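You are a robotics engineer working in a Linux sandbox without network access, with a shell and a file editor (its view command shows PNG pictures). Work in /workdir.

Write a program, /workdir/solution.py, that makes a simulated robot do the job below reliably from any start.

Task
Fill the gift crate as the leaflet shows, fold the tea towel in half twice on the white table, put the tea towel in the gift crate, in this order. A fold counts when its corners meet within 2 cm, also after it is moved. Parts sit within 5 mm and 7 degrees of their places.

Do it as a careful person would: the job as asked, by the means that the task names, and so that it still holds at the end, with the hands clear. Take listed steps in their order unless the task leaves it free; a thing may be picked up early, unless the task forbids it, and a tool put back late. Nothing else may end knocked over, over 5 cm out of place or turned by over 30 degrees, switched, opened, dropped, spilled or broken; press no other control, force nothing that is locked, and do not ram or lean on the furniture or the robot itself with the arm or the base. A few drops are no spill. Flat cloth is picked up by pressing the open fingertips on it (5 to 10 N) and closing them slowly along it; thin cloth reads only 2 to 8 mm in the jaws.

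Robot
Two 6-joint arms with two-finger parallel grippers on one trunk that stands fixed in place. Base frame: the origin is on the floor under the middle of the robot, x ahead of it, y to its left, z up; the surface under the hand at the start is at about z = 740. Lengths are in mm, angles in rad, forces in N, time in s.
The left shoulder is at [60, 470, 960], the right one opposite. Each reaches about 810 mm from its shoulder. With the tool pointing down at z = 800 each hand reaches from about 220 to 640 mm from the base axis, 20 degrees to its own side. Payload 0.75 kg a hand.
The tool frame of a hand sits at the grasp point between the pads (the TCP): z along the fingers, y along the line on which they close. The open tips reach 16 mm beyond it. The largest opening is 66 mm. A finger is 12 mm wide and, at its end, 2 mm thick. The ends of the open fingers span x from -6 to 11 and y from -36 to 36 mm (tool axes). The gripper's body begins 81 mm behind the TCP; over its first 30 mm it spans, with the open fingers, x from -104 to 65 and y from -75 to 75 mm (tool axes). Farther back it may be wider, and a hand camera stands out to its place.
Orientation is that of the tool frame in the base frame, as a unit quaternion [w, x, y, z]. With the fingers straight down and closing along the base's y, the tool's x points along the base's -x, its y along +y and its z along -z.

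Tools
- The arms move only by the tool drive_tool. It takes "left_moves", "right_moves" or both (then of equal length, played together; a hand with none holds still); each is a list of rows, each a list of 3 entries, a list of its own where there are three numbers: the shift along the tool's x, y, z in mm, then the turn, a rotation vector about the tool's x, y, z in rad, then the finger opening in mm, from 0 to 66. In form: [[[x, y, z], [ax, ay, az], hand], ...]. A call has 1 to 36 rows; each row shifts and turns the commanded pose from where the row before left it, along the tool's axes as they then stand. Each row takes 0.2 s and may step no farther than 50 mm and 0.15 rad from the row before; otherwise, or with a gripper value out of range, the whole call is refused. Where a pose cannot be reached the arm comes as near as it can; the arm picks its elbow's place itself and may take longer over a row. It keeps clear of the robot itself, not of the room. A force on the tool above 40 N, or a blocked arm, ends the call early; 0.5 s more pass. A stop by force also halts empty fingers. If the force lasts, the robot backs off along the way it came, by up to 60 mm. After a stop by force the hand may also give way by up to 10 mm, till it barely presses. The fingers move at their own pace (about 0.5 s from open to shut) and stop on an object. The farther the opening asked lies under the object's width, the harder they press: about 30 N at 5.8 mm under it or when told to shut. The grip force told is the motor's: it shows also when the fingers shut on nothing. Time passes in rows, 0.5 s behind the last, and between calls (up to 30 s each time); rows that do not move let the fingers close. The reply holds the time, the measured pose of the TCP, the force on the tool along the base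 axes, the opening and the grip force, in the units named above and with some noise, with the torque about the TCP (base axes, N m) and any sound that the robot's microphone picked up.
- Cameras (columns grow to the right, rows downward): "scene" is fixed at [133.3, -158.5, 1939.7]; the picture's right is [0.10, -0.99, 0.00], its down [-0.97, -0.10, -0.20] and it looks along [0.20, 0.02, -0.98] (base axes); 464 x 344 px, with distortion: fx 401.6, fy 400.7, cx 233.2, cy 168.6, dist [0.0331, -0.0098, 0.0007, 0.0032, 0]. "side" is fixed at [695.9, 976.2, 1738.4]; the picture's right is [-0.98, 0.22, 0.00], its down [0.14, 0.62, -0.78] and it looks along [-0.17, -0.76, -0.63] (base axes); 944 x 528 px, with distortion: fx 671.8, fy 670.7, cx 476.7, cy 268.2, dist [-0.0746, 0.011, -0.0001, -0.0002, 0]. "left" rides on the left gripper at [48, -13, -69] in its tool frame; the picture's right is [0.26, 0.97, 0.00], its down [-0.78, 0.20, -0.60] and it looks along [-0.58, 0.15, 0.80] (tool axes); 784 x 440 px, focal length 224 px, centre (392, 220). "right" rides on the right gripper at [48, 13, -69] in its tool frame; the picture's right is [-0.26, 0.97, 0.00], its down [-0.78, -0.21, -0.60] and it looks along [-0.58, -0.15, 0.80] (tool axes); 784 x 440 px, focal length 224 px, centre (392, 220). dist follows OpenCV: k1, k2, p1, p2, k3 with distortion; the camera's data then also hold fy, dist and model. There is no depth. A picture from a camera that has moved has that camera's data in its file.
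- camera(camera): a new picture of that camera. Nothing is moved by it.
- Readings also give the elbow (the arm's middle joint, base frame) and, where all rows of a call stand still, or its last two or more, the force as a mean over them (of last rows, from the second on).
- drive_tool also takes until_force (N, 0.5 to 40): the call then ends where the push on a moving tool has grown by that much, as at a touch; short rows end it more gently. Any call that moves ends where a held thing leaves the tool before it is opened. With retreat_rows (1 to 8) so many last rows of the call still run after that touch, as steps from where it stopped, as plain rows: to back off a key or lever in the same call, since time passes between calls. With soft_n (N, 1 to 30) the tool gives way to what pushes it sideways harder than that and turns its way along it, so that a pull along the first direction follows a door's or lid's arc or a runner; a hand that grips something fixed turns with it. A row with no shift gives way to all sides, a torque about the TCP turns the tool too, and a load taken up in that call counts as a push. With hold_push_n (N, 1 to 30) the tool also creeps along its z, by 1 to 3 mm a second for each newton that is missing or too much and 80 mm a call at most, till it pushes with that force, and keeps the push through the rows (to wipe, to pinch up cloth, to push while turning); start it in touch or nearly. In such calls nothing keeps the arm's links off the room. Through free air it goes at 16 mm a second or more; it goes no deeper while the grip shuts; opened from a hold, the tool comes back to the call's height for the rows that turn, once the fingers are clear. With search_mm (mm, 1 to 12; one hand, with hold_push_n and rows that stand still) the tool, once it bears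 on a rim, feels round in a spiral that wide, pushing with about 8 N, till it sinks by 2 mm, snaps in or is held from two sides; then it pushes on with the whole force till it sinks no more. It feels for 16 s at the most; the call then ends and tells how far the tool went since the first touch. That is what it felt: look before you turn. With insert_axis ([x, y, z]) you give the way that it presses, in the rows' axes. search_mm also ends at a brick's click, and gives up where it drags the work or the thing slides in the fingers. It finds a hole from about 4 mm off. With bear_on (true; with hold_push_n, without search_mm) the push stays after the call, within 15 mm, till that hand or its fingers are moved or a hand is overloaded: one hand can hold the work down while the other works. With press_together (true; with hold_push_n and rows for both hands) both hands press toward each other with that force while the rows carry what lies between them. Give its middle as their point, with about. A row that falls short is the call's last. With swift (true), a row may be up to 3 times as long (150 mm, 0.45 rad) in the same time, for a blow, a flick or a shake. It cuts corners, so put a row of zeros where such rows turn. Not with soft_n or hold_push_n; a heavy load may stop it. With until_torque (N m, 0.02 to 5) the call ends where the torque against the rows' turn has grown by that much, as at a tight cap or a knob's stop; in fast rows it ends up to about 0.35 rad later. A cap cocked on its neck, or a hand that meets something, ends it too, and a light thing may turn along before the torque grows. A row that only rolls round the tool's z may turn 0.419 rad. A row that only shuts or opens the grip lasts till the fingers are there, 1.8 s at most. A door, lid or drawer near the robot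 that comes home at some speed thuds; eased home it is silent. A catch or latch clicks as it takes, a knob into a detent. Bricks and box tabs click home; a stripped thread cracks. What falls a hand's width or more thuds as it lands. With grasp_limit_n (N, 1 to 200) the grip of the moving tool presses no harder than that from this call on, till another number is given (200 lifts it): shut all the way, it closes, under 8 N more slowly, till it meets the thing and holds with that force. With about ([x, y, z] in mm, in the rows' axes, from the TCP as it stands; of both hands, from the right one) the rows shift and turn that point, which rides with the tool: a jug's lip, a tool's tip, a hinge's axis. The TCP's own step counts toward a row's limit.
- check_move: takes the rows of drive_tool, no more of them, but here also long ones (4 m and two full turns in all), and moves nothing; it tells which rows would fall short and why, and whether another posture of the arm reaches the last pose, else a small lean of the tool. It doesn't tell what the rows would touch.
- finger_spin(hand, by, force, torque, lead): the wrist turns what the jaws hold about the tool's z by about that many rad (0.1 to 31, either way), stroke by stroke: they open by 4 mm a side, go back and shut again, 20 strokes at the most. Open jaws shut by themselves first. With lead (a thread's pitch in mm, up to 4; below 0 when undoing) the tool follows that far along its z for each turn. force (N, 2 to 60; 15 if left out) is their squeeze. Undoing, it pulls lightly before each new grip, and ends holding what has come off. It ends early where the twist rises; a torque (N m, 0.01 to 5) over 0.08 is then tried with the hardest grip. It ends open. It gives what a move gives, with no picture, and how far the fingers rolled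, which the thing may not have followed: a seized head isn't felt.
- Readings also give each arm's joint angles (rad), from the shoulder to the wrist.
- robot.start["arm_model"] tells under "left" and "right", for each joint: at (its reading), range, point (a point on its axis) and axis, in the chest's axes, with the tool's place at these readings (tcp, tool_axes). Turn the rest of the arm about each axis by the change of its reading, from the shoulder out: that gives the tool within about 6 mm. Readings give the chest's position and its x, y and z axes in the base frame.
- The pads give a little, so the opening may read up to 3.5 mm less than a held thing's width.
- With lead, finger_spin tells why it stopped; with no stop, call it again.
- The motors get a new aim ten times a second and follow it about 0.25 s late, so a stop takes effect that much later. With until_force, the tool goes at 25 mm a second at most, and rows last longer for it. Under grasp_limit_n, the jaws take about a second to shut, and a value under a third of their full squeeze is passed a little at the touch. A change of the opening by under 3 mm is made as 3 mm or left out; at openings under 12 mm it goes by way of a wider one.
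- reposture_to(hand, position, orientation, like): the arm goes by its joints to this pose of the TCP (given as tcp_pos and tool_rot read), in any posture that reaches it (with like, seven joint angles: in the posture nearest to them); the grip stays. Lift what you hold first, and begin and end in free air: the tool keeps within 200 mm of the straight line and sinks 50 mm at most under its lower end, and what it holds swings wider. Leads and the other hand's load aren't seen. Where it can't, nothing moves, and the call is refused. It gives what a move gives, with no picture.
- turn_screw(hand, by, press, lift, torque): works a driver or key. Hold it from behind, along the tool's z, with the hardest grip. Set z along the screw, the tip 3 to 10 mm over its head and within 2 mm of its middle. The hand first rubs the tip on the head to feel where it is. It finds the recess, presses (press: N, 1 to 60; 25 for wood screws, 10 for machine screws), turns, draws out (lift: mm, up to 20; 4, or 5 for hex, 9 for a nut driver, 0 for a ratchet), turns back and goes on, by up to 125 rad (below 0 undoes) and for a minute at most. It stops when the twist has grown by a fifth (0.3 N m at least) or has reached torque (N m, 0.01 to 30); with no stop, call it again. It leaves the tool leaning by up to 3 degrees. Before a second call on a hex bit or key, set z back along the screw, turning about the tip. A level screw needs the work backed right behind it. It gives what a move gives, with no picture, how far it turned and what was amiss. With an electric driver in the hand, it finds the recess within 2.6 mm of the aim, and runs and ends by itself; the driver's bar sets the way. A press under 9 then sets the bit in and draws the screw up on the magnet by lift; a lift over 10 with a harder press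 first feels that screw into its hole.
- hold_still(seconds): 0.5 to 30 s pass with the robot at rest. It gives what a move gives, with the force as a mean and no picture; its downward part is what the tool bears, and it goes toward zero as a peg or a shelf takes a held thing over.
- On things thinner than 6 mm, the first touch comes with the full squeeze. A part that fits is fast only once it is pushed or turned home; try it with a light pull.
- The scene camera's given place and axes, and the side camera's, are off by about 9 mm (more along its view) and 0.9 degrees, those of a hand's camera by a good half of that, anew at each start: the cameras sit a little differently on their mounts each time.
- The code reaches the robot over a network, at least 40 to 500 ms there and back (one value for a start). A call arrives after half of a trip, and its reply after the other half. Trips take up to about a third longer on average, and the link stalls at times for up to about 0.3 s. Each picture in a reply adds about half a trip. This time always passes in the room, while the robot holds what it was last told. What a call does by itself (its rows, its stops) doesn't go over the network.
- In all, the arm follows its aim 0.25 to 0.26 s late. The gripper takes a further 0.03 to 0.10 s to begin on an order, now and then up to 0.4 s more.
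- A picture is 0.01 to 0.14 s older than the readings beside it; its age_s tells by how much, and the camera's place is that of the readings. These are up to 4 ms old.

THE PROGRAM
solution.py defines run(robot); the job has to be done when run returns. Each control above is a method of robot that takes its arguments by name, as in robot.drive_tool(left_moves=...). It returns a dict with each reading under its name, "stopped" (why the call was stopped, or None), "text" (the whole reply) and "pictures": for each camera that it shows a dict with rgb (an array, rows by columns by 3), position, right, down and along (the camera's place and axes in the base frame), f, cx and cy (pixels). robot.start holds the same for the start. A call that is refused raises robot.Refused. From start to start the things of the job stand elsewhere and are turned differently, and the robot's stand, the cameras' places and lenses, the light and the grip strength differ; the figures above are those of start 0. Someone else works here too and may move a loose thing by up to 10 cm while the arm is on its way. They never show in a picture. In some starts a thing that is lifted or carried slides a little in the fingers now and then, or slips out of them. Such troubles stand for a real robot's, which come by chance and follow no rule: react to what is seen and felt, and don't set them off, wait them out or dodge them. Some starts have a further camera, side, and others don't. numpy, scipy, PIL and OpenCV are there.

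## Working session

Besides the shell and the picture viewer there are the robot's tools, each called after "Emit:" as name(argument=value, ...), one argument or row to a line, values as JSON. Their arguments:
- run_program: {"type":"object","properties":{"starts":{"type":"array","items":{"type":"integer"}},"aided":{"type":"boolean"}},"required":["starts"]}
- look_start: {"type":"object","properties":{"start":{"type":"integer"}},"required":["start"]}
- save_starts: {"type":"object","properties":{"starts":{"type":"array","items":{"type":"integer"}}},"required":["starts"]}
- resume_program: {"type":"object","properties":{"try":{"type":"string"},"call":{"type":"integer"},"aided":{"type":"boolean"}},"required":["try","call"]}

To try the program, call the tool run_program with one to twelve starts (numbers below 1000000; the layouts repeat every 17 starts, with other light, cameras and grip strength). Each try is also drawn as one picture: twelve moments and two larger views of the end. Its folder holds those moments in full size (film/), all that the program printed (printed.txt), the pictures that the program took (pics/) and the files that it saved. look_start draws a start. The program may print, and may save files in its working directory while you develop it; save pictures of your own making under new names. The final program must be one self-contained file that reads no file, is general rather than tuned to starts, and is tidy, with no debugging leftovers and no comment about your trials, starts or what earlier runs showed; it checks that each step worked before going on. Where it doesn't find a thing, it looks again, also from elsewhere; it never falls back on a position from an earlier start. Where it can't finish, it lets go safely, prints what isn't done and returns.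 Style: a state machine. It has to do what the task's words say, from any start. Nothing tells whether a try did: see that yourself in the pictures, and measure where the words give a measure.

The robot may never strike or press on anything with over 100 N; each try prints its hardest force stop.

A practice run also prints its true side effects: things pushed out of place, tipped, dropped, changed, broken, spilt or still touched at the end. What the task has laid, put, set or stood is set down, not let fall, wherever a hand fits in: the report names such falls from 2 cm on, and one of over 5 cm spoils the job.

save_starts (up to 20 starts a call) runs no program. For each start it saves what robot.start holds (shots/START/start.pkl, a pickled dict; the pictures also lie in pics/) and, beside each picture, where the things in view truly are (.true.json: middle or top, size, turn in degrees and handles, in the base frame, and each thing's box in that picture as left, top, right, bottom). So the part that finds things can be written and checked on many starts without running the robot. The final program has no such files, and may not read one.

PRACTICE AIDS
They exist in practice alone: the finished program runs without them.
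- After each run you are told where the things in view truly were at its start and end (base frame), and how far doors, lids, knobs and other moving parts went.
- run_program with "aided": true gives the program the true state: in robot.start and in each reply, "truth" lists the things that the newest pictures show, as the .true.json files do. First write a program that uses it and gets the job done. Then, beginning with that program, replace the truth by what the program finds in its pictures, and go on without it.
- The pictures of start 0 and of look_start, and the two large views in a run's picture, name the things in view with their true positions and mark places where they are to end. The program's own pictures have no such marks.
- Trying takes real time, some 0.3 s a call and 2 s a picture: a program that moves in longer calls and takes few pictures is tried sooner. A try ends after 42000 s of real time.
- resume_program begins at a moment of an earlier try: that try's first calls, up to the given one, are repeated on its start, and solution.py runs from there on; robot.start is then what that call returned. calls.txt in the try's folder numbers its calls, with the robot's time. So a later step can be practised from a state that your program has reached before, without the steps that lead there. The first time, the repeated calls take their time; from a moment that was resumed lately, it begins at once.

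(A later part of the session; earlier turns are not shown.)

```bash
cd /workdir && wc -l src/* && sed -n 1,420p src/i_towel.py
```

```text
   177 src/a_geom.py
   240 src/b_view.py
   217 src/c_arm.py
   213 src/d_rig.py
   247 src/e_models.py
   222 src/f_plan.py
   289 src/g_bench.py
   560 src/h_fill.py
  1031 src/i_towel.py
   106 src/j_job.py
  3302 total


# --------------------------------------------------------------------------
# The tea towel. It is lifted by its corners so that its own weight straightens it.
# --------------------------------------------------------------------------

TOWEL_WIDTH, TOWEL_LENGTH = 300.0, 420.0
DIAGONAL = math.hypot(TOWEL_WIDTH, TOWEL_LENGTH)
NIP = vec(8, 0, 16.5)  # where the fingertips hold cloth, in the tool frame
AJAR = 36.0  # the usual opening before a pinch
CLOTH = 1.1  # the least opening that cloth gives
TOP_LAYER = 2.15  # below this opening, a pinch has caught a single layer
TWO_LAYERS = 1.85, 2.65  # between these openings, the fingers hold two flat layers
STRIPE = 18.0  # the width of the red and the white stripes that make the towel's checks

Corner = collections.namedtuple("Corner", "tip inward blunt", defaults=[0.0])
# The fingers meet at `point`. One of them may stand there from the start, while the other begins
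# in the direction `away` from it, and `drop` lower: on the bare table, to push several layers up.
Pinch = collections.namedtuple("Pinch", "point yaws opening away drop thickest", defaults=[vec(0, 0, 0), 0.0, OPEN])
# Pinches of the left and the right hand, given along the two edges of a corner.
FLAT_PINCHES = Pinch(vec(21, 45, 0), [0], AJAR, -EY), Pinch(vec(45, 21, 0), [math.pi / 2], AJAR, -EX)
# Pinches of two layers by the right hand, beside the loose corners and at the fold.
PEEL_PINCH = Pinch(vec(42, 40, 0), [math.pi], 52, -EY, 1.6, 6.5)
SPINE_PINCH = Pinch(vec(40, 30, 0), [math.pi / 2], 52, -EX, 1.6, 6.5)
FOURFOLD_BITE = 48.0
COMPARTMENT = vec(0, (Crate.SLOT - 3 - Crate.INNER) / 2, 0)  # the middle of the towel's place in the crate
SIDEWAYS = np.array([[-1.0, 0, 0], [0, 0, -1], [0, -1, 0]])  # a hand that points to the right, one finger above the other
CLAMP = vec(26, -24, 0)  # where such a hand takes a left corner by its faces
RESTARTS = 8  # how often the folding is begun anew because the corners do not meet


def tips(arm):
    return apply(arm.pose, NIP)


def tips_at(point, R):
    return pose(point - R @ NIP, R)


def opened(T, pinch, opening):
    """The pose of a hand at an opening, if its fingers meet at T."""
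    away, point = np.sign(T[:3, 1] @ pinch.away) * T[:3, 1], apply(T, NIP)
    roll = rot(pinch.drop / max(opening, 18) * np.cross(UP, away))
    return tips_at(point + roll @ away * max(opening, 4) / 2, roll @ T[:3, :3])


def slanted(T, away):
    """The pose from which a corner that dangles from the fingers comes down on T pointing `away`."""
    return tips_at(apply(T, NIP) + 7 * away + 8 * UP, rot(0.5 * np.cross(away, UP)) @ T[:3, :3])


def push(arm, T, force, slide):
    """How far beyond T to send a soft arm, so that it presses straight down while it slides.

    It is softer the farther it reaches, and digs in when it slides outward.
    """
    back = at_height(arm.shoulder - T[:3, 3], 0)
    depth = force * (norm(back) / 480) ** 2 * (1 + 0.5 * unit(back) @ slide / max(norm(slide), 1))
    return max(depth, 3) * (0.57 * unit(back) - UP)


def widened(pinch, extra):
    return pinch._replace(point=pinch.point + extra * (vec(1, 1, 0) - pinch.away), opening=pinch.opening + extra)


def at_corner(corner, pinch):
    yaw = heading(corner.inward) - math.pi / 4
    return pinch._replace(point=apply(level(corner.tip, yaw), pinch.point), yaws=np.add(pinch.yaws, yaw),
                          away=rot(yaw * UP) @ pinch.away)


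def crossing(lines):
    """The point nearest to some lines, each given by two points, and how far the farthest passes from it."""
    across = [np.eye(3) - np.outer(unit(b - a), unit(b - a)) for a, b in lines]
    point = np.linalg.lstsq(sum(across), sum(M @ a for M, (a, _) in zip(across, lines)), rcond=None)[0]
    return point, max(norm(M @ (point - a)) for M, (a, _) in zip(across, lines))


def corner_of(points, outward):
    """The corner of a patch that lies farthest in a direction: the tightest right angle around it."""
    tip = points[(points @ outward).argmax()]
    close = points[np.linalg.norm(points - tip, axis=1) < 60] - tip
    wedges = []
    for angle in heading(-close.mean(0)) + np.linspace(-0.5, 0.5, 41):
        normals = np.array([toward(angle - math.pi / 4), toward(angle + math.pi / 4)])
        apex = (close @ normals.T).max(0) @ normals
        wedges.append((norm(apex) + 5 * norm(toward(angle) + unit(close.mean(0))), apex, -toward(angle)))
    _, apex, inward = cheapest(wedges)
    return Corner(at_height(tip + apex * min(1, 6 / (norm(apex) + 1e-6)), TABLE), inward, norm(apex))


def checked_corner(view, corner, stripes, height, reach, low=(0, 0), high=(44, 44)):
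    """(doubt, corner) for the place within reach of a corner where the top layer's checks look as they do at a corner.

    The red `stripes` begin so far along the corner's right and left edge. The checks from `low` to `high` count.
    """
    redness = 1 - np.exp(view.shades[..., 1] - view.shades[..., 0])
    checks = np.add.outer(*[np.float32((np.arange(*span) + 0.5 - begin) % (2 * STRIPE) < STRIPE)
                            for begin, *span in zip(stripes, low, high)])
    plan, options = floor_plan(np.add(low, 0.5 - reach), np.add(high, reach), 1.0, height), []
    for turn in np.linspace(-0.24, 0.24, 13):
        frame = level(corner.tip, heading(corner.inward) - math.pi / 4 + turn)
        scores = cv2.matchTemplate(np.nan_to_num(view.read(redness, apply(frame, plan)), nan=0.35),
                                   cv2.GaussianBlur(checks, (0, 0), 1), cv2.TM_CCOEFF_NORMED)
        x, y = np.unravel_index(scores.argmax(), scores.shape)
        options.append((1 - scores.max(), Corner(apply(frame, (x - reach, y - reach, 0)), rot(turn * UP) @ corner.inward)))
    return cheapest(options)


def end_stripes(begins):
    """Where the red stripes begin at the left and the right corner of an end, given that across and along the towel on the left."""
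    return begins, (begins[1], begins[0] + STRIPE)


def squared(left, right):
    """The two corners of an edge, each pointing as that edge demands."""
    along = unit(left.tip - right.tip)
    across = np.cross(along, UP) * np.sign(left.inward[0] + right.inward[0])
    return [corner._replace(inward=unit(across - side * along)) for corner, side in ((left, 1), (right, -1))]


def edge(middle, width, facing=1):
    """The left and right corner of an edge that faces the robot, or with `facing` -1 away from it."""
    return [Corner(middle + side * width / 2 * EY, unit((facing, -side, 0))) for side in (1, -1)]


def lie_flat(corners):
    """Whether the corners of a short edge are sharp and as far apart as they should be."""
    return abs(norm(corners[0].tip - corners[1].tip) - TOWEL_WIDTH) < 22 and max(corner.blunt for corner in corners) < 19


def glide(paths, goals, step):
    """Extend paths in step with each other: the fingertips go straight while the wrists turn evenly."""
    rows = math.ceil(max(norm(gap(path.end, goals[path.arm]) * (1, 1, 1, 150, 150, 150)) for path in paths) / step + 0.01)
    return [path.glide(goals[path.arm], NIP, rows) for path in paths]


class Hands:
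    """The two hands as they deal with cloth."""

    def __init__(self, bench):
        self.bench = bench
        self.left, self.right = bench.arms
        self.yaws = {}  # for each hand that holds the towel, how it is turned

    def obstacles(self):
        return [(ROOM, pose(-20 * UP)), (STAND, pose())] + self.bench.things()

    def hold_poses(self, arm, point, yaw, before, steady=None):
        """(cost, pose) for the ways to hold the fingertips at a point, if need be with a `steady` lean."""
        way = heading(point - arm.shoulder)
        for lean, to, turn in itertools.product(np.arange(0, 1.45, 0.12), (way, way - 0.5, way + 0.5, yaw), (0, -0.4, 0.4)):
            T = tips_at(point, downward(yaw + turn, lean, to))
            tilt = abs(lean - 0.35) if steady is None else 8 * norm(T[:3, 2] - downward(yaw, steady)[:, 2])
            yield arm.strain(T) + tilt + 5 * abs(turn) + 2 * norm(gap(before, T)[3:]), T

    def pinch_poses(self, arm, pinch):
        """(cost, pose) for the ways to have the fingertips meet on the table, best at one of the pinch's yaws."""
        layers = max(pinch.drop, 0)
        for yaw, turn, lean in itertools.product(pinch.yaws, np.arange(-3, 4) * 0.2, np.arange(-0.36, 1, 0.12)):
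            T = tips_at(pinch.point + (2 + layers / 2 + max(3 * lean, -9 * lean)) * UP, downward(yaw + turn, lean))
            above = shifted(opened(T, pinch, pinch.opening), 50 * UP)
            yield arm.strain(T) + arm.strain(above) / 3 + abs(lean - 0.4) + (layers + 3 * (lean < 0.1)) * abs(lean - 0.12) + 8 * turn ** 2, T

    def wedged(self, frame, point, opening=0.0, roll=0.0):
        """The pose of a hand that points into a frame from the left, as flat as it can, with its lower fingertip at a point."""
        for pitch in np.arange(0.3, 1, 0.015):
            R = frame[:3, :3] @ rot(pitch * EX) @ SIDEWAYS @ rot(-roll * UP)
            T = pose(apply(frame, point) - R @ (TIP - np.sign(R[2, 1]) * opening / 2 * EY), R)
            if apply(T, PALM)[:, 2].min() > TABLE + 9 and clearance(hand(opening), T, self.bench.things(), 16) > 15:
                dbg('  wedged', np.round(point), round(pitch, 2), self.left.strain(T))  # DEV
                return T
        raise Trouble("the hand cannot get there")

    def choose(self, offers, before=None, opening=AJAR):
        """One pose from each arm's offers: the cheapest that keep clear of the room and of the other hand.

        The hands also keep clear of each other on their way from the poses `before`.
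        """
        shape = hand(opening)
        obstacles = self.obstacles() + [(shape, shifted(arm.pose, -sink * UP))
                                        for arm in self.bench.arms if arm not in offers for sink in (0, 30, 60)]
        ranked = [sorted((option for option in offer if option[0] < math.inf), key=lambda option: option[0])
                  for offer in offers.values()]
        clear = [itertools.islice((option for option in options if clearance(shape, option[1], obstacles, 13) > 12), 40)
                 for options in ranked]

        def apart(poses, share=0.0):
            first, *others = [nudged(T, share * gap(T, earlier)) for T, earlier in zip(poses, before or poses)]
            return clearance(shape, first, [(shape, T) for T in others])
        for choice in sorted(itertools.product(*clear), key=lambda choice: sum(cost for cost, _ in choice)):
            poses = [T for _, T in choice]
            if apart(poses) > 24 and min(apart(poses, 0.35), apart(poses, 0.65)) > 12:
                return dict(zip(offers, poses))
        raise Trouble("the hands cannot get there")

    def play(self, *paths):
        """Cloth that shifts in the fingers may stop a call, so go on for as long as they still feel it."""
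        for _ in range(8):
            stopped = self.bench.run(*paths)
            if any(arm.width < CLOTH for arm in self.yaws):
                raise Trouble("it has left the fingers")
            if not stopped:
                return
            if "left the tool" not in stopped:
                break
        raise Trouble(stopped)

    def draw(self, *stops, step=28.0, rest=0, steady=None):
        """Take the hands that hold the towel through stops, each a point for every such hand, the left first."""
        paths = [Path(arm) for arm in self.bench.arms if arm in self.yaws]
        for points in stops:
            begins = [apply(path.end, NIP) for path in paths]
            turns = [wrap(self.yaws[path.arm] + path.arm.outward * 0.7) - wrap(tool_yaw(path.end) + path.arm.outward * 0.7)
                     for path in paths]
            legs = math.ceil(max(*map(norm, np.subtract(points, begins) / 150), *map(abs, turns)) + 0.01)
            for left in np.linspace(1, 0, legs + 1)[1:]:
                offers = {path.arm: self.hold_poses(path.arm, point + left * (begin - point),
                                                    self.yaws[path.arm] - left * turn, path.end, steady)
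                          for path, point, begin, turn in zip(paths, points, begins, turns)}
                glide(paths, self.choose(offers, [path.end for path in paths]), step)
        self.play(*(path.wait(rest) for path in paths))
        dbg('  drew', [path.arm.width for path in paths], *[tips(path.arm).round() for path in paths], '|', *own())  # DEV

    def aim(self, pinches):
        """For each arm, the pose at which its fingers meet in a pinch."""
        goals = self.choose({arm: self.pinch_poses(arm, pinch) for arm, pinch in pinches.items()})
        dbg('  aim', *[(arm.side, apply(T, NIP).round(), round(tool_yaw(T) / DEG), round(math.acos(-T[2, 2]) / DEG)) for arm, T in goals.items()])  # DEV
        return goals

    def hover(self, poses, height=20.0, step=16.0):
        self.play(*glide([Path(arm) for arm in poses], {arm: shifted(T, height * UP) for arm, T in poses.items()}, step))

    def pressing(self, steps, force, approaches=None):
        """Come close to the cloth. Gives paths that press the fingertips on it and go through (pose, opening) steps."""
        self.hover({arm: stops[0][0] for arm, stops in steps.items()} | (approaches or {}))
        self.bench.settle(*steps, tries=1)
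        paths = []
        for arm, stops in steps.items():
            poses = [T for T, _ in stops]
            pushes = [push(arm, T, force, slide) for T, slide in zip(poses, np.gradient([apply(T, NIP) for T in poses], axis=0))]
            paths.append(Path(arm).line(poses[0], 5).by(pushes[0], 5))
            for i, (T, opening) in enumerate(stops[1:], 1):
                paths[-1].open(opening).add(shifted(T, pushes[i] - i / len(stops) * UP))
        return paths

    def pinch(self, pinches, force=9.0, lift=30 * UP):
        """Pinch the cloth up. The hands that catch it are noted in `yaws`."""
        goals = self.aim(pinches)
        steps = {}
        for arm, pinch in pinches.items():
            lead = -3 * (pinch.drop > 0) * pinch.away  # the bare table holds the outer finger back
            steps[arm] = [(shifted(opened(goals[arm], pinch, opening), lead * (1 - opening / pinch.opening)), opening)
                          for opening in (*np.arange(pinch.opening, 13, -4), 0)]
        for arm, ((T, opening), *_) in reversed(steps.items()):
            self.bench.go(arm, shifted(T, 55 * UP), opening)
        paths = self.pressing(steps, force)
        with contextlib.suppress(Trouble):  # thick cloth may push back too hard
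            self.play(*paths)
        dbg('  pressed', *[(arm.width, arm.grasp, (tips(arm) - apply(T, NIP)).round(), round(arm.force[2])) for arm, T in goals.items()], *own())  # DEV
        # Fingers that the table has held back shut fully only on a new order.
        self.play(*(Path(arm).open(0).line(T, 10).open(4).wait(1).open(0).wait(1) for arm, T in goals.items()))
        for roll in (0.3, -0.3, 0.45):  # a crease that stands across the jaws props them open until it is tipped over
            propped = {arm: T for arm, T in goals.items() if arm.width > pinches[arm].thickest}
            if propped: [self.bench.look(arm) for arm in propped]; dbg('  propped', roll, [arm.width for arm in goals])  # DEV
            self.play(*(Path(arm).open(arm.width + 10).wait(1).line(tips_at(apply(T, NIP) + UP, T[:3, :3] @ rot(roll * EX)), 20)
                        .open(0).wait(1).line(T, 20) for arm, T in propped.items()))
        self.play(*(Path(arm).by(lift, 10) for arm in goals))
        self.yaws.update({arm: tool_yaw(T) for arm, T in goals.items() if arm.width > CLOTH})
        [self.bench.look(arm) for arm in goals]; dbg('  lifted', [arm.width for arm in goals], *own())  # DEV

    def unpinch(self, pinches, dangling=False):
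        """Set the cloth down and open the fingers: the inner one holds it, the outer one brushes the pinch flat."""
        goals = {arm: shifted(T, UP) for arm, T in self.aim(pinches).items()}
        approaches = {arm: slanted(T, pinches[arm].away) for arm, T in goals.items() if dangling}
        paths = self.pressing({arm: [(opened(goals[arm], pinch._replace(drop=-1.0), opening), opening)
                                     for opening in (0, *np.arange(14, pinch.opening + 4, 5))]
                               for arm, pinch in pinches.items()}, 3.0,
                              {arm: T for arm, T in approaches.items() if arm.strain(shifted(T, 20 * UP)) < math.inf})
        self.yaws = {}
        self.play(*paths)
        [self.bench.look(arm) for arm in goals]; dbg('  opened', *[g6(gap(arm.goal, arm.pose)) for arm in goals], *own(), gaps())  # DEV
        self.play(*(Path(arm).by(24 * UP, 8).by(-50 * arm.goal[:3, 2], 25) for arm in goals))
        [self.bench.look(arm) for arm in goals]  # DEV

    def release(self, *arms):
        self.yaws = {arm: yaw for arm, yaw in self.yaws.items() if arm not in arms}
        away = {arm: unit(UP - 2 * arm.goal[:3, 2]) for arm in arms}
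        self.play(*(Path(arm).open(AJAR).wait(1).by(24 * away[arm], 8).by(45 * away[arm], 25) for arm in arms))

    def pat(self, walks):
        """Chase the slack out of the cloth: each hand presses its shut fingertips on some points in turn."""
        paths = []
        for arm, points in walks.items():
            axis = np.cross(unit(at_height(points[0] - arm.shoulder, 0)), UP)
            R = min((rot(lean * axis) @ arm.goal[:3, :3] for lean in np.arange(0, 0.7, 0.1)),
                    key=lambda R: sum(arm.strain(tips_at(point + z * UP, R)) == math.inf for point in points for z in (0, 60)))
            poses = [tips_at(point + 4 * UP, R) for point in points]
            paths.append(Path(arm).open(0).wait(2).line(pose(at_height(poses[0][:3, 3], arm.goal[2, 3]), R), 25))
            paths[-1].line(shifted(poses[0], 10 * UP), rows=4)
            for T in poses:
                paths[-1].add(shifted(T, 10 * UP)).add(shifted(T, push(arm, T, 4, 0 * UP))).wait(1).add(shifted(T, 12 * UP))
        self.play(*(path.by(45 * UP, 15) for path in paths))
        [self.bench.look(arm) for arm in walks]; dbg('  patted', *[arm.width for arm in walks], *own(), stack())  # DEV

    def shove(self, places, spots):
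        """Slide the flat towel through some places, with each hand's fingertips pressed on a spot of it."""
        track = places[:1]
        for place in places[1:]:
            begin, way = track[-1], gap(track[-1], place)
            rows = math.ceil(norm(way * (1, 1, 1, 0, 0, 130)) / 11)
            track += [nudged(begin, way * (i + 1) / rows) for i in range(rows)]

        def touching(arm, place, spot, yaw):
            point = apply(place, spot)
            reach = at_height(point - arm.shoulder, 0)
            lean = (0.12 + 0.75 * ramp(norm(reach), 470, 730)) * unit(reach) - 0.3 * ramp(point[0], 310, 240) * EX
            return tips_at(point, downward(heading(place[:3, 0]) + yaw, norm(lean), heading(lean)))

        def tours(arm, spot):
            for yaw in np.arange(16) * math.pi / 8:
                poses = [touching(arm, place, spot, yaw) for place in track]
                strain = max(map(arm.strain, poses))
                if strain < math.inf and all(clearance(hand(0), T, self.obstacles()) > 14 for T in poses):
                    yield strain, poses
        for (_, left), (_, right) in sorted(itertools.product(*map(tours, self.bench.arms, spots)),
                                            key=lambda pair: pair[0][0] + pair[1][0]):
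            if all(clearance(hand(0), A, [(hand(0), B)]) > 24 for A, B in zip(left, right)):
                break
        else:
            raise Trouble("the hands cannot get there")
        steps = {self.left: [(T, 0) for T in left], self.right: [(T, 0) for T in right]}
        dbg('  shove', *[max(arm.strain(T) for T, _ in steps[arm]) for arm in steps], min(clearance(hand(0), A, [(hand(0), B)], 60) for (A, _), (B, _) in zip(*steps.values())))  # DEV
        for arm, stops in steps.items():
            self.bench.go(arm, shifted(stops[0][0], 55 * UP), 0)
        self.play(*(path.line(steps[path.arm][-1][0], 10).by(50 * UP, 12) for path in self.pressing(steps, 4.0)))
        dbg('SHOVED', *own(), stack())  # DEV

    def stretch(self, most):
        """Move the hands apart until the cloth holds them back, or are `most` apart. Gives the length between them."""
        def apart(poses):
            return apply(poses[0], NIP) - apply(poses[1], NIP)
        lags = []
        while True:
            told = apart([arm.goal for arm in self.bench.arms])
            span = norm(apart([arm.pose for arm in self.bench.arms]))
            lags.append(norm(told) - span)
            if norm(told) > most - 5 or lags[-1] > min(lags) + 10:
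                dbg('  stretch', span, np.round(lags), self.left.force, self.right.force, *own())  # DEV
                return span
            more = min(22, most - norm(told)) / 2
            self.play(*(Path(arm).by(arm.outward * more * unit(told)) for arm in self.bench.arms))

    def facing(self, arm, point, distance, aside, lean):
        """A pose with the fingertips some way before a point in the air, about `aside` from the arm's own way."""
        offers = []
        for turn, more in itertools.product((0, -0.2, 0.2, -0.4, 0.4), (0, -0.15, 0.15, -0.3, 0.3)):
            way = heading(point - arm.shoulder) - arm.outward * aside + turn
            T = tips_at(point - distance * toward(way), downward(way, lean + more))
            offers.append((arm.strain(T) + 5 * abs(turn) + 5 * abs(more), T))
        return self.choose({arm: offers})[arm]

    def lowest_in(self, arm, guess):
        """The eye of a hand's camera, and the point beside a guess in whose line the towel's lowest corner hangs, or None."""
        view = self.bench.look(arm)
        rows, columns = np.nonzero(self.bench.towel_pixels(view))
        points = view.on_plane(np.c_[columns, rows], guess, at_height(guess - view.eye, 0))
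        points = points[np.linalg.norm((points - guess)[:, :2], axis=1) < 150]
        if len(points) < 100:
            return None
        return view.eye, points[np.linalg.norm(points - points[points[:, 2].argmin()], axis=1) < 32].mean(0)

    def find_lowest(self, holder, taker):
        """Look from three sides for the lowest corner of the hanging towel. Gives where it may be, and whether that is sure."""
        sights, point = [], at_height(tips(holder), TABLE + 170)
        for distance, rise, aside, lean in ((170, -20, 0, 0.8), (120, -50, -0.55, 0.8), (120, -50, 0.55, 0.8), (60, -8, 0.55, 1.2)):
            try:
                T = self.facing(taker, point + rise * UP, distance, aside, lean)
            except Trouble:
                return point, False
            self.bench.go(taker, T, OPEN)
            sights.append(self.lowest_in(taker, point))
            first = len(sights) == 1
            if sights[-1] is not None:
                point, miss = (sights[0][1], 0) if first else crossing(sights[-3:])
            if sights[-1] is None or norm((point - tips(holder))[:2]) > 150:  # it hangs above the view; the leaflet has checks too
                return at_height(point, TABLE + 320), False
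            if point[2] < TABLE + 60 or first and point[2] > TABLE + 260:
                return point, False
        dbg('  lowest', point.round(), miss, 'true', (min(own(), key=lambda c: c[2]) - point).round())  # DEV
        return point, miss < 15

    def catch(self, taker, point, depth):
        """Take a corner that hangs before the hand, so deep between the fingers. Tells whether that worked."""
        bench, T = self.bench, backed(tips_at(point, taker.goal[:3, :3]), -depth)
        if taker.strain(T) == math.inf:
            return False
        self.play(Path(taker).line(T, 15))
        bench.settle(taker, within=3, tries=1)
        self.play(Path(taker).open(0).wait(1))
        if taker.width > 5:  # fingers that a crease has held back shut fully only on a new order
            self.play(Path(taker).open(4).wait(1).open(0).wait(1))
        bench.look(taker); dbg('  caught', taker.width, *own())  # DEV
        if taker.width < CLOTH:
            self.play(Path(taker).open(OPEN).line(backed(T, 80), 30))
            return False
        self.yaws[taker] = tool_yaw(T)
        return True


class Folder(Hands):
    def __init__(self, bench):
        super().__init__(bench)
        self.site = None  # the middle of the line on which the corners are to lie, along the table's near edge
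        self.swaps = self.flips = self.hangs = 0  # how often it has changed hands, changed ends and been hung up again
        self.peels = self.refolds = 0  # how often the folded towel's corners have been lifted, and the first fold undone
        self.span = None  # the length of cloth between the hands
        self.corners = None  # the two near corners of the towel where it lies, the left first
        self.pinches = {}  # for each hand that has pinched a flat corner, how
        self.stripes = None  # where the red stripes begin at the corner that the left hand has pinched
```

```bash
cd /workdir && sed -n 420,800p src/i_towel.py
```

```text
        self.stripes = None  # where the red stripes begin at the corner that the left hand has pinched
        self.clamped = None  # where the left hand's fingertips hold the two loose corners, seen from those
        self.place = None  # the pose of the folded towel's middle, with x pointing from its corners to the last fold
        self.leading = None  # the way from there to the edge that is held
        self.restarts, self.folded, self.uneven, self.stowed = 0, False, False, False

    def abreast(self, x, y, height, apart=None):
        return [self.site + (x, y + side * (apart or self.span) / 2, height) for side in (1, -1)]

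    def farthest(self, x, y):
        """How far, up to x, both hands can go beyond the site."""
        x = min(x, 580 - self.site[0])
        while max(norm((point - arm.shoulder)[:2]) for arm, point in zip(self.bench.arms, self.abreast(x, y, 0))) > 700:
            x -= 10
        return x

    def demand(self, met, complaint):
        """Unless a demand on the fold is met, begin the folding anew while that may still be done. Tells whether it is met."""
        if not met: dbg('REJECT', complaint, stack())  # DEV
        if not met and self.restarts < RESTARTS:
            self.restarts += 1
            raise Trouble(complaint)
        return met

    def patch(self, view):
        points = self.bench.towel_points(view)
        if len(points) < 300:
            raise Trouble("the towel is not to be seen")
        return points

    def corner_in(self, view, expected, reach=110.0, height=2.0):
        """The corner that a view shows near an expected one, and whether all around its tip is in sight."""
        points = self.bench.towel_points(view, near(pose(expected.tip), reach + 12), 1.0, TABLE + height)
        if len(points) < 300:
            return expected, False
        found = corner_of(points, -expected.inward)
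        around = found.tip + [6 * toward(angle) for angle in range(6)]
        clear = view.shows(around).all() and abs(found.tip - expected.tip).max() < reach
        blur = 1.3 * norm(found.tip - view.eye) / view.focal[0]
        found = found._replace(tip=found.tip + blur * found.inward)
        dbg('  corner', view.arm and view.arm.side, clear, found.tip[:2].round(), round(heading(found.inward) / DEG), round(found.blunt), 'true', (min(own(), key=lambda c: norm(c - found.tip)) - found.tip).round())  # DEV
        return found, clear

    def view_corner(self, arm, corner, reach=110.0):
        """Look closely for the corner that is expected to lie like this one. Gives the view and the corner."""
        seen = corner
        for distance in (200, 300, 220):
            view = self.bench.peek(arm, seen.tip, distance, lean=0.2)
            seen, clear = self.corner_in(view, Corner(seen.tip, corner.inward), reach)
            if clear:
                return view, seen
        raise Trouble("a corner is not to be seen")

    def find_corner(self, arm, corner, reach=110.0):
        return self.view_corner(arm, corner, reach)[1]

    def look_down(self, arm, corner):
        self.bench.go(arm, overhead(arm, corner.tip + 30 * corner.inward, 200), OPEN)
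        return self.bench.look(arm)

    def choose_site(self):
        """Choose where to fold. Gives how far the crate has to go to the right for that."""
        bench = self.bench
        x, crate = bench.edges[0] + 40, apply(bench.crate, CRATE.points)[:, 1].max()
        others = np.vstack([apply(bench.fixtures[model], model.points) for model in (HOLDER, BLOCK)])[:, :2]

        def cost(y):
            room = np.linalg.norm(others - (x + 130, y), axis=1).min()
            return abs(y) / 100 + 2 * ramp(room, 245, 195) ** 2 + 20 * ramp(room, 200, 100) + (crate > y - 215)
        y = min(range(-110, 90, 10), key=cost)
        self.site = vec(x, y, TABLE)
        dbg('site', self.site, np.linalg.norm(others - (x + 130, y), axis=1).min(), crate)  # DEV
        return crate - (y - 235) if crate > y - 215 else 0

    def lift_towel(self):
        """Take the heap by the part that sticks out most."""
        bench = self.bench
        bench.park()
        middle = self.patch(bench.look()).mean(0)
        arm = bench.nearest(middle)
        self.swaps, self.flips, self.hangs, self.refolds, self.pinches = 0, 0, 0, 0, {}
        for attempt in range(4):
            points = self.patch(bench.peek(arm, middle - 30 * EX, 330, lean=0.05))
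            middle = points.mean(0)
            bench.heap = []
            in_crate = abs(apply(inv(bench.crate), middle)[:2]).max() < Crate.INNER
            if in_crate or self.folded:
                self.pinch_top(arm, points, in_crate, attempt)
            else:
                room = at_floor(bench.free_space(bench.things()), points)
                end = points[np.argmax(np.linalg.norm(points - middle, axis=1) + 3 * np.minimum(room, 25)
                                       - 0.3 * np.linalg.norm(points - arm.shoulder, axis=1))]
                inward = unit(points[np.linalg.norm(points - end, axis=1) < 50].mean(0) - end)
                self.pinch({arm: Pinch(at_height(end, TABLE) + (26 + 8 * attempt) * inward, range(6), 40 + 8 * attempt)},
                           4 + 2 * attempt)
            if self.yaws:
                self.folded = False
                if in_crate:
                    self.draw([at_height(middle, TABLE + 360)], [vec(380, middle[1] + 60, TABLE + 560)], step=16)
                else:
                    self.draw([at_height(middle, TABLE + 220)], step=35)
                return State.TAKE_DIAGONAL
        raise Trouble("the fingers do not catch it")

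    def pinch_top(self, arm, points, in_crate, attempt):
        """Try to pinch the folded towel's top layer alone, so that it falls open when it is lifted."""
        middle, crate = points.mean(0), self.bench.crate
        along = np.linalg.svd(points - middle, full_matrices=False)[2][0]
        point = at_height(middle + (50, -50, 0, 25)[attempt] * along, TABLE)
        if in_crate:
            self.bench.jostle()
            point = apply(crate, np.clip(apply(inv(crate), point), (-70, -70, Crate.FLOOR + 4), (70, 15, Crate.FLOOR + 4)))
        with contextlib.suppress(Trouble):
            self.pinch({arm: Pinch(point, range(6), (40, 40, 44, 56)[attempt])}, 6 + attempt)
        if self.yaws and arm.width > TOP_LAYER and attempt < 2:
            self.release(arm)

    def take_diagonal(self):
        """Let the towel hang from one hand and take its lowest corner with the other, until they hold a diagonal."""
        bench = self.bench
        (holder,) = self.yaws
        taker, x, y = bench.other(holder), 360 - self.site[0], 50 - self.site[1]
        height, misses, self.swaps = DIAGONAL + 80, 0, self.swaps + 1
        for yaw in (1, 2.3, -0.3, 1.7, 0.4, 1, 2.3) * (self.swaps < 8):
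            self.yaws[holder] = -holder.outward * yaw
            self.draw([self.site + (x, y, height)], step=35, rest=3)
            lowest, sure = self.find_lowest(holder, taker)
            if sure and self.catch(taker, lowest - 4 * misses * UP, 12 + 8 * misses):
                break
            dbg('  missed', lowest.round(), sure, *own())  # DEV
            misses = min(misses + sure, 2)
            height = np.clip(height + np.clip(TABLE + 170 - lowest[2], -150, 130), 330, DIAGONAL + 80)
        else:
            raise Trouble("the fingers do not catch it")
        self.draw(self.abreast(x, y, 330, min(norm(tips(holder) - tips(taker)) - 25, DIAGONAL - 95)), step=35)
        self.span = self.stretch(DIAGONAL - 55) - 15
        if self.span > TOWEL_LENGTH - 30 and (taker is self.right or self.swaps > 1):
            return State.TAKE_EDGE
        return self.pass_to(taker, x, y, 280)

    def let_down(self, y, hanging):
        """Let the end of the towel down in front of the table."""
        gap_x = max(-110, 180 - self.site[0])
        for x, z, step, rest in ((0, 45, 32, 0), (gap_x, 40, 14, 4), (gap_x, -45, 20, 0)):
            left, right = self.abreast(x, y, hanging + z)
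            left[0] = max(left[0], 180 + 90 * ramp(left[1], 300, 400))  # clear of its own shoulder
            self.draw([left, right], step=step, rest=rest)

    def lay(self, y, hanging):
        """Draw the towel over the table's edge, so that its end trails flat. Gives a view from above."""
        far = self.farthest(0.8 * hanging, y)
        height = hanging * (math.sqrt(0.02 + 1.35 * (1 - far / hanging)) - 0.14)
        self.let_down(y, hanging)
        self.draw(self.abreast(20, y, height), self.abreast(far, y, height), step=22)
        for _ in range(3):
            view = self.bench.look()
            lack = self.site[0] - np.percentile(self.patch(view)[:, 0], 0.2)
            dbg('  laid', far, height, lack)  # DEV
            if lack < 20 or height > hanging - 70:
                break
            height += min(lack, 45)
            self.draw(self.abreast(far, y, height), step=15)
        return view

    def find_end(self, view):
        """Find the corners of the end that trails over the table. Tells whether they lie flat."""
        x = np.percentile(self.patch(view)[:, 0], 3)
        seen = [self.corner_in(view, corner) for corner in edge(vec(x, *self.site[1:]), TOWEL_WIDTH)]
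        (left, left_clear), (right, right_clear) = seen
        if left_clear and not right_clear:
            right = Corner(left.tip + TOWEL_WIDTH * toward(heading(left.inward) - math.pi / 4), EX)
        elif right_clear and not left_clear:
            left = Corner(right.tip + TOWEL_WIDTH * toward(heading(right.inward) + math.pi / 4), EX)
        self.corners = squared(left, right)
        return lie_flat(self.corners)

    def take_edge(self):
        """Held along its diagonal, the towel trails its other two corners over the table. Pinch the right one."""
        self.lay(self.span / 2 - 130, TOWEL_WIDTH * TOWEL_LENGTH / DIAGONAL)
        self.draw([vec(tips(self.left)[0], self.site[1] + 175, TABLE + 45), tips(self.right)])
        self.release(self.left)
        points, inward = self.patch(self.bench.peek(self.left, self.site + (50, 20, 0), 330, lean=0.2)), unit((1, 0.4, 0))
        points = points[np.linalg.norm((points - tips(self.right))[:, :2], axis=1) > 100]
        peak = Corner(points[(points @ inward).argmin()], inward)
        dbg('  peak', peak.tip.round(), *own())  # DEV
        for extra in (0, 6, 12):
            peak = self.find_corner(self.left, Corner(peak.tip, inward), 60)
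            yaws = heading(peak.inward) + vec(-135, -45, 45, 135) * DEG
            self.pinch({self.left: Pinch(peak.tip + (33 + extra) * peak.inward, yaws, 34 + extra)})
            if self.left in self.yaws:
                break
        else:
            raise Trouble("the fingers do not catch it")
        self.yaws = {self.left: max(-1.6, self.yaws[self.left] - 0.8), self.right: 0.9}
        self.draw([at_height(tips(arm), TABLE + 200) for arm in self.bench.arms], self.abreast(100, 0, TOWEL_LENGTH - 10, 205))
        self.span = self.stretch(TOWEL_WIDTH - 30) - 10
        return State.SPREAD if self.span > TOWEL_WIDTH - 85 else self.hang_again()

    def hang_again(self):
        """The towel is twisted or held by a long edge: let it hang from the left hand's corner alone."""
        self.hangs += 1
        if self.hangs > 3:
            raise Trouble("it does not lie flat")
        self.draw(self.abreast(80, 0, TOWEL_LENGTH - 20), step=35)
        self.swaps, self.flips, self.pinches = 0, 0, {}
        return self.pass_to(self.left, 80, 0, 330)

    def pass_to(self, keeper, x, y, height):
        """Raise the hand that keeps the towel, and let the other one go."""
        other, slope = self.bench.other(keeper), self.span / 2.2 * unit((0, 1, keeper.outward))
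        self.draw([self.site + (x, y, height) + side * slope for side in (1, -1)], step=35)
        self.release(other)
        self.bench.withdraw(other, vec(0, 120 * other.outward, 40), 40)
        return State.TAKE_DIAGONAL

    def spread(self):
        """Lay the towel's lower end down. Unless all four corners are fit for the fold, take it by that end next."""
        if self.find_end(self.lay(0, TOWEL_LENGTH - 45)) and self.pinches:
            return State.FIRST_FOLD
        left, right = (corner.tip for corner in self.corners)
        self.flips += 1
        if self.flips > 3 or abs(norm(left - right) - TOWEL_WIDTH + 30) > 70 or (left + right)[0] / 2 > self.site[0] + 120:
            return self.hang_again()
        far = self.farthest(240, 0)
        self.draw(self.abreast(far, 0, 70), self.abreast(far - 35, 0, 22))
        self.release(*self.bench.arms)
        return State.TAKE_END

    def take_corners(self, corners, pinches):
        """Pinch the two corners of an edge, with a wider bite where that fails, and note how they are held."""
        for extra in (0, 3, 6):
            todo = {}
            for arm, corner, pinch in zip(self.bench.arms, corners, pinches):
                if arm not in self.yaws:
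                    self.pinches[arm] = widened(pinch, extra)
                    todo[arm] = at_corner(self.find_corner(arm, corner, 60) if extra else corner, self.pinches[arm])
            self.pinch(todo)
            for arm in todo.keys() & self.yaws.keys():
                self.pinches[arm] = self.pinches[arm]._replace(yaws=self.pinches[arm].yaws + (self.yaws[arm] - todo[arm].yaws))
            if len(self.yaws) == 2:
                self.span = norm(tips(self.left) - tips(self.right))
                return
        raise Trouble("the fingers do not catch it")

    def meeting(self, corners, short=0.0):
        """The pinches that put the held corners on these, or `short` of them."""
        shift = short * unit(corners[0].inward + corners[1].inward)
        return {arm: at_corner(corner._replace(tip=corner.tip + shift), self.pinches[arm])
                for arm, corner in zip(self.bench.arms, corners)}

    def take_end(self):
        """Pinch the near corners, placed by their checks, and lift the towel by them."""
        views, corners = zip(*map(self.view_corner, self.bench.arms, self.corners))
        corners, options = squared(*corners), []
        for begins in itertools.product((6, 24), (12, 30)):
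            doubts, found = zip(*(checked_corner(*each, 2, 7) for each in zip(views, corners, end_stripes(begins))))
            options.append((np.mean(doubts), vec(*begins), found, doubts))
        doubt, self.stripes, found, doubts = cheapest(options)
        dbg('  checks', self.stripes, vec(*doubts), sorted(round(o[0], 2) for o in options)[1], *[(a.tip - b.tip)[:2].round() for a, b in zip(found, corners)], 'true', *[(min(own(), key=lambda c: norm(c - f.tip)) - f.tip).round() for f in found])  # DEV
        flat = lie_flat(corners) and max(doubts) < 0.3 + 0.1 * self.flips
        return self.lift_end(squared(*found) if flat else corners, flat)

    def lift_end(self, corners, flat):
        self.take_corners(corners, FLAT_PINCHES)
        self.folded = False
        if not flat:
            self.pinches = {}
        self.draw(self.abreast(90, 0, 250), self.abreast(80, 0, TOWEL_LENGTH), step=32)
        return State.SPREAD

    def follow_corners(self, patterns=(None, None)):
        """Look with both hands at the corners that lie under them. Gives how far the left one has moved."""
        before, found = self.corners, []
        for arm, corner, stripes in zip(self.bench.arms, before, patterns):
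            view = self.bench.look(arm)
            close, clear = self.corner_in(view, corner, 22)
            doubt, checked = (1, None) if stripes is None else checked_corner(view, corner, stripes, 2, 16)
            if checked: dbg('  checks', arm.side, doubt, 'true', (min(own(), key=lambda c: norm(c - checked.tip)) - checked.tip).round())  # DEV
            found.append(checked if doubt < 0.3 else close if clear else corner)
        self.corners = squared(*found)
        return self.corners[0].tip - before[0].tip

    def measure_fold(self, size):
        """See from above that the folded towel has its size, and where it lies."""
        self.bench.park()
        middle, sides, angle = cv2.minAreaRect(self.patch(self.bench.look())[:, :2].astype(np.float32))
        dbg('FOLDED', np.round(sorted(sides)), *own(), stack())  # DEV
        if abs(np.subtract(sorted(sides), size) - 5).max() > 28:
            raise Trouble("the fold is not even")
        yaw = heading(self.place[:3, 0])
        self.place = level((*middle, TABLE), yaw + wrap(angle * DEG - yaw, math.pi / 2))

    def over(self, short, height):
        """Where the hands are on their way to the corners that lie."""
        return [pinch.point + height * UP for pinch in self.meeting(self.corners, short).values()]

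    def first_fold(self):
        behind = (tips(self.left) - self.over(0, 0)[0])[0]
        self.draw(self.over(min(behind, 165), 125), self.over(60, 55), step=18)
        self.hover(self.aim(self.meeting(self.corners, 18)), 32)
        self.follow_corners(end_stripes(self.stripes + (0, STRIPE)))
        # The cloth gathers between the hands, so they aim a little wide.
        across = unit(self.corners[0].tip - self.corners[1].tip)
        pinches = self.meeting([corner._replace(tip=corner.tip + out * across) for corner, out in zip(self.corners, (7, -5))], 3)
        self.unpinch(pinches, dangling=True)
        self.folded = True
        dbg('F1 unpinched', stack())  # DEV
        self.pat({arm: [pinch.point + along * pinch.away for along in (5, 15, 25, 35)] for arm, pinch in pinches.items()})
        return State.CHECK_FIRST

    def check_first(self):
        """See that both corners lie flat on those below them. If not, lift them again."""
        bench, tops, even = self.bench, [], True
        for arm, corner, stripes in zip(bench.arms, self.corners, end_stripes(self.stripes)):
            bench.make_way(bench.other(arm), pose(corner.tip + 100 * UP), 450)
            view = self.look_down(arm, corner)
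            doubt, top = checked_corner(view, corner, stripes, 6, 18)
            outline, _ = self.corner_in(view, corner, 40, 4)
            off = top.tip - corner.tip - 2 * arm.outward * EY
            dbg('CHECK1', arm.side, doubt, off[:2].round(), (outline.tip - corner.tip)[:2].round(), stack())  # DEV
            even &= max(doubt / 0.14, norm(off) / 10, norm(outline.tip - top.tip) / 9) < 1 + 0.1 * self.refolds
            tops.append(top if doubt < 0.27 else corner._replace(tip=corner.tip + 12 * corner.inward))
        if even:
            self.place = self.placed(TOWEL_LENGTH / 2)
            self.measure_fold((TOWEL_LENGTH / 2, TOWEL_WIDTH))
            return State.TURN_TOWEL
        self.refolds, self.flips = self.refolds + 1, 0
        if self.refolds > 5:
            raise Trouble("the corners do not meet")
        return self.lift_end(squared(*tops), False)

    def placed(self, depth):
        """The pose of the towel's middle, with x pointing from its corners to the last fold."""
        left, right = self.corners
        ahead = unit(left.inward + right.inward)
        return level((left.tip + right.tip + depth * ahead) / 2, heading(ahead))

    def find_edge(self, middle, width, facing):
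        return squared(*(self.find_corner(arm, corner, 70) for arm, corner in zip(self.bench.arms, edge(middle, width, facing))))

    def turn_towel(self):
        """Give the folded towel a quarter turn on the table, so that its loose corners lie on the left."""
        pivot, middle = self.site + 130 * EX, vec(max(self.site[0] - 5, 278) + TOWEL_WIDTH / 2, self.site[1] - 40, TABLE)
        places = [self.place, level(pivot, -0.4), level(pivot, -1.1)]
        for _ in range(3):
            self.shove([*places, level(middle, -1.63)], [vec(-70, 90, 4), vec(70, -90, 4)])
            self.corners = self.find_edge(middle - TOWEL_WIDTH / 2 * EX, TOWEL_LENGTH / 2, 1)
            places = [self.placed(TOWEL_WIDTH) @ level((0, 0, 0), -math.pi / 2)]
            if min(corner.tip[0] for corner in self.corners) > 255 and abs(heading(places[0][:3, 1])) < 0.25:
                break
        self.peels = 0
        return State.PEEL_CORNERS

    def corner_frame(self, facing):
        """A level frame at the left corner, with x pointing along the towel and away from the robot."""
        left, right = self.corners
        return level(left.tip, heading(facing * (left.inward + right.inward)))

    def peel_corners(self):
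        """Lift both layers of the near edge, bring the left hand before the gap, and see that the table is bare there."""
        bench, left, right, frame = self.bench, self.left, self.right, self.corner_frame(1)
        ahead, out = frame[:3, 0], frame[:3, 1]
        if self.peels > 3:
            raise Trouble("the fingers do not catch both layers")
        pinch = at_corner(self.corners[0], widened(PEEL_PINCH, 2 * self.peels))
        self.peels += 1
        bench.move(bench.aside(left))
        note(self, frame, 'FLAT', cams=[None])  # DEV
        self.pinch({right: pinch}, lift=15 * ahead + 30 * UP)
        if self.yaws:
            self.play(Path(right).line(tips_at(pinch.point + 30 * ahead + 55 * UP, downward(self.yaws[right], 0.5)), 12))
            beside = self.wedged(frame, (44, 20, 6), OPEN, -0.5)
            bench.go(left, shifted(beside, 30 * UP + 40 * out), OPEN)
            self.play(Path(left).line(shifted(beside, 4 * UP), 16).by(-10 * out, 5))
            bench.settle(left, tries=1)
            covered = bench.on_towel(bench.look(left), apply(frame, floor_plan((4, -30), (22, -10), 2.0, 2))).mean()
            note(self, frame, 'LIFTED', covered, cams=[None])  # DEV
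            if covered < 0.4:
                return State.CLAMP_CORNERS
            self.drop_edge(frame)
        return self.peel_again()
```

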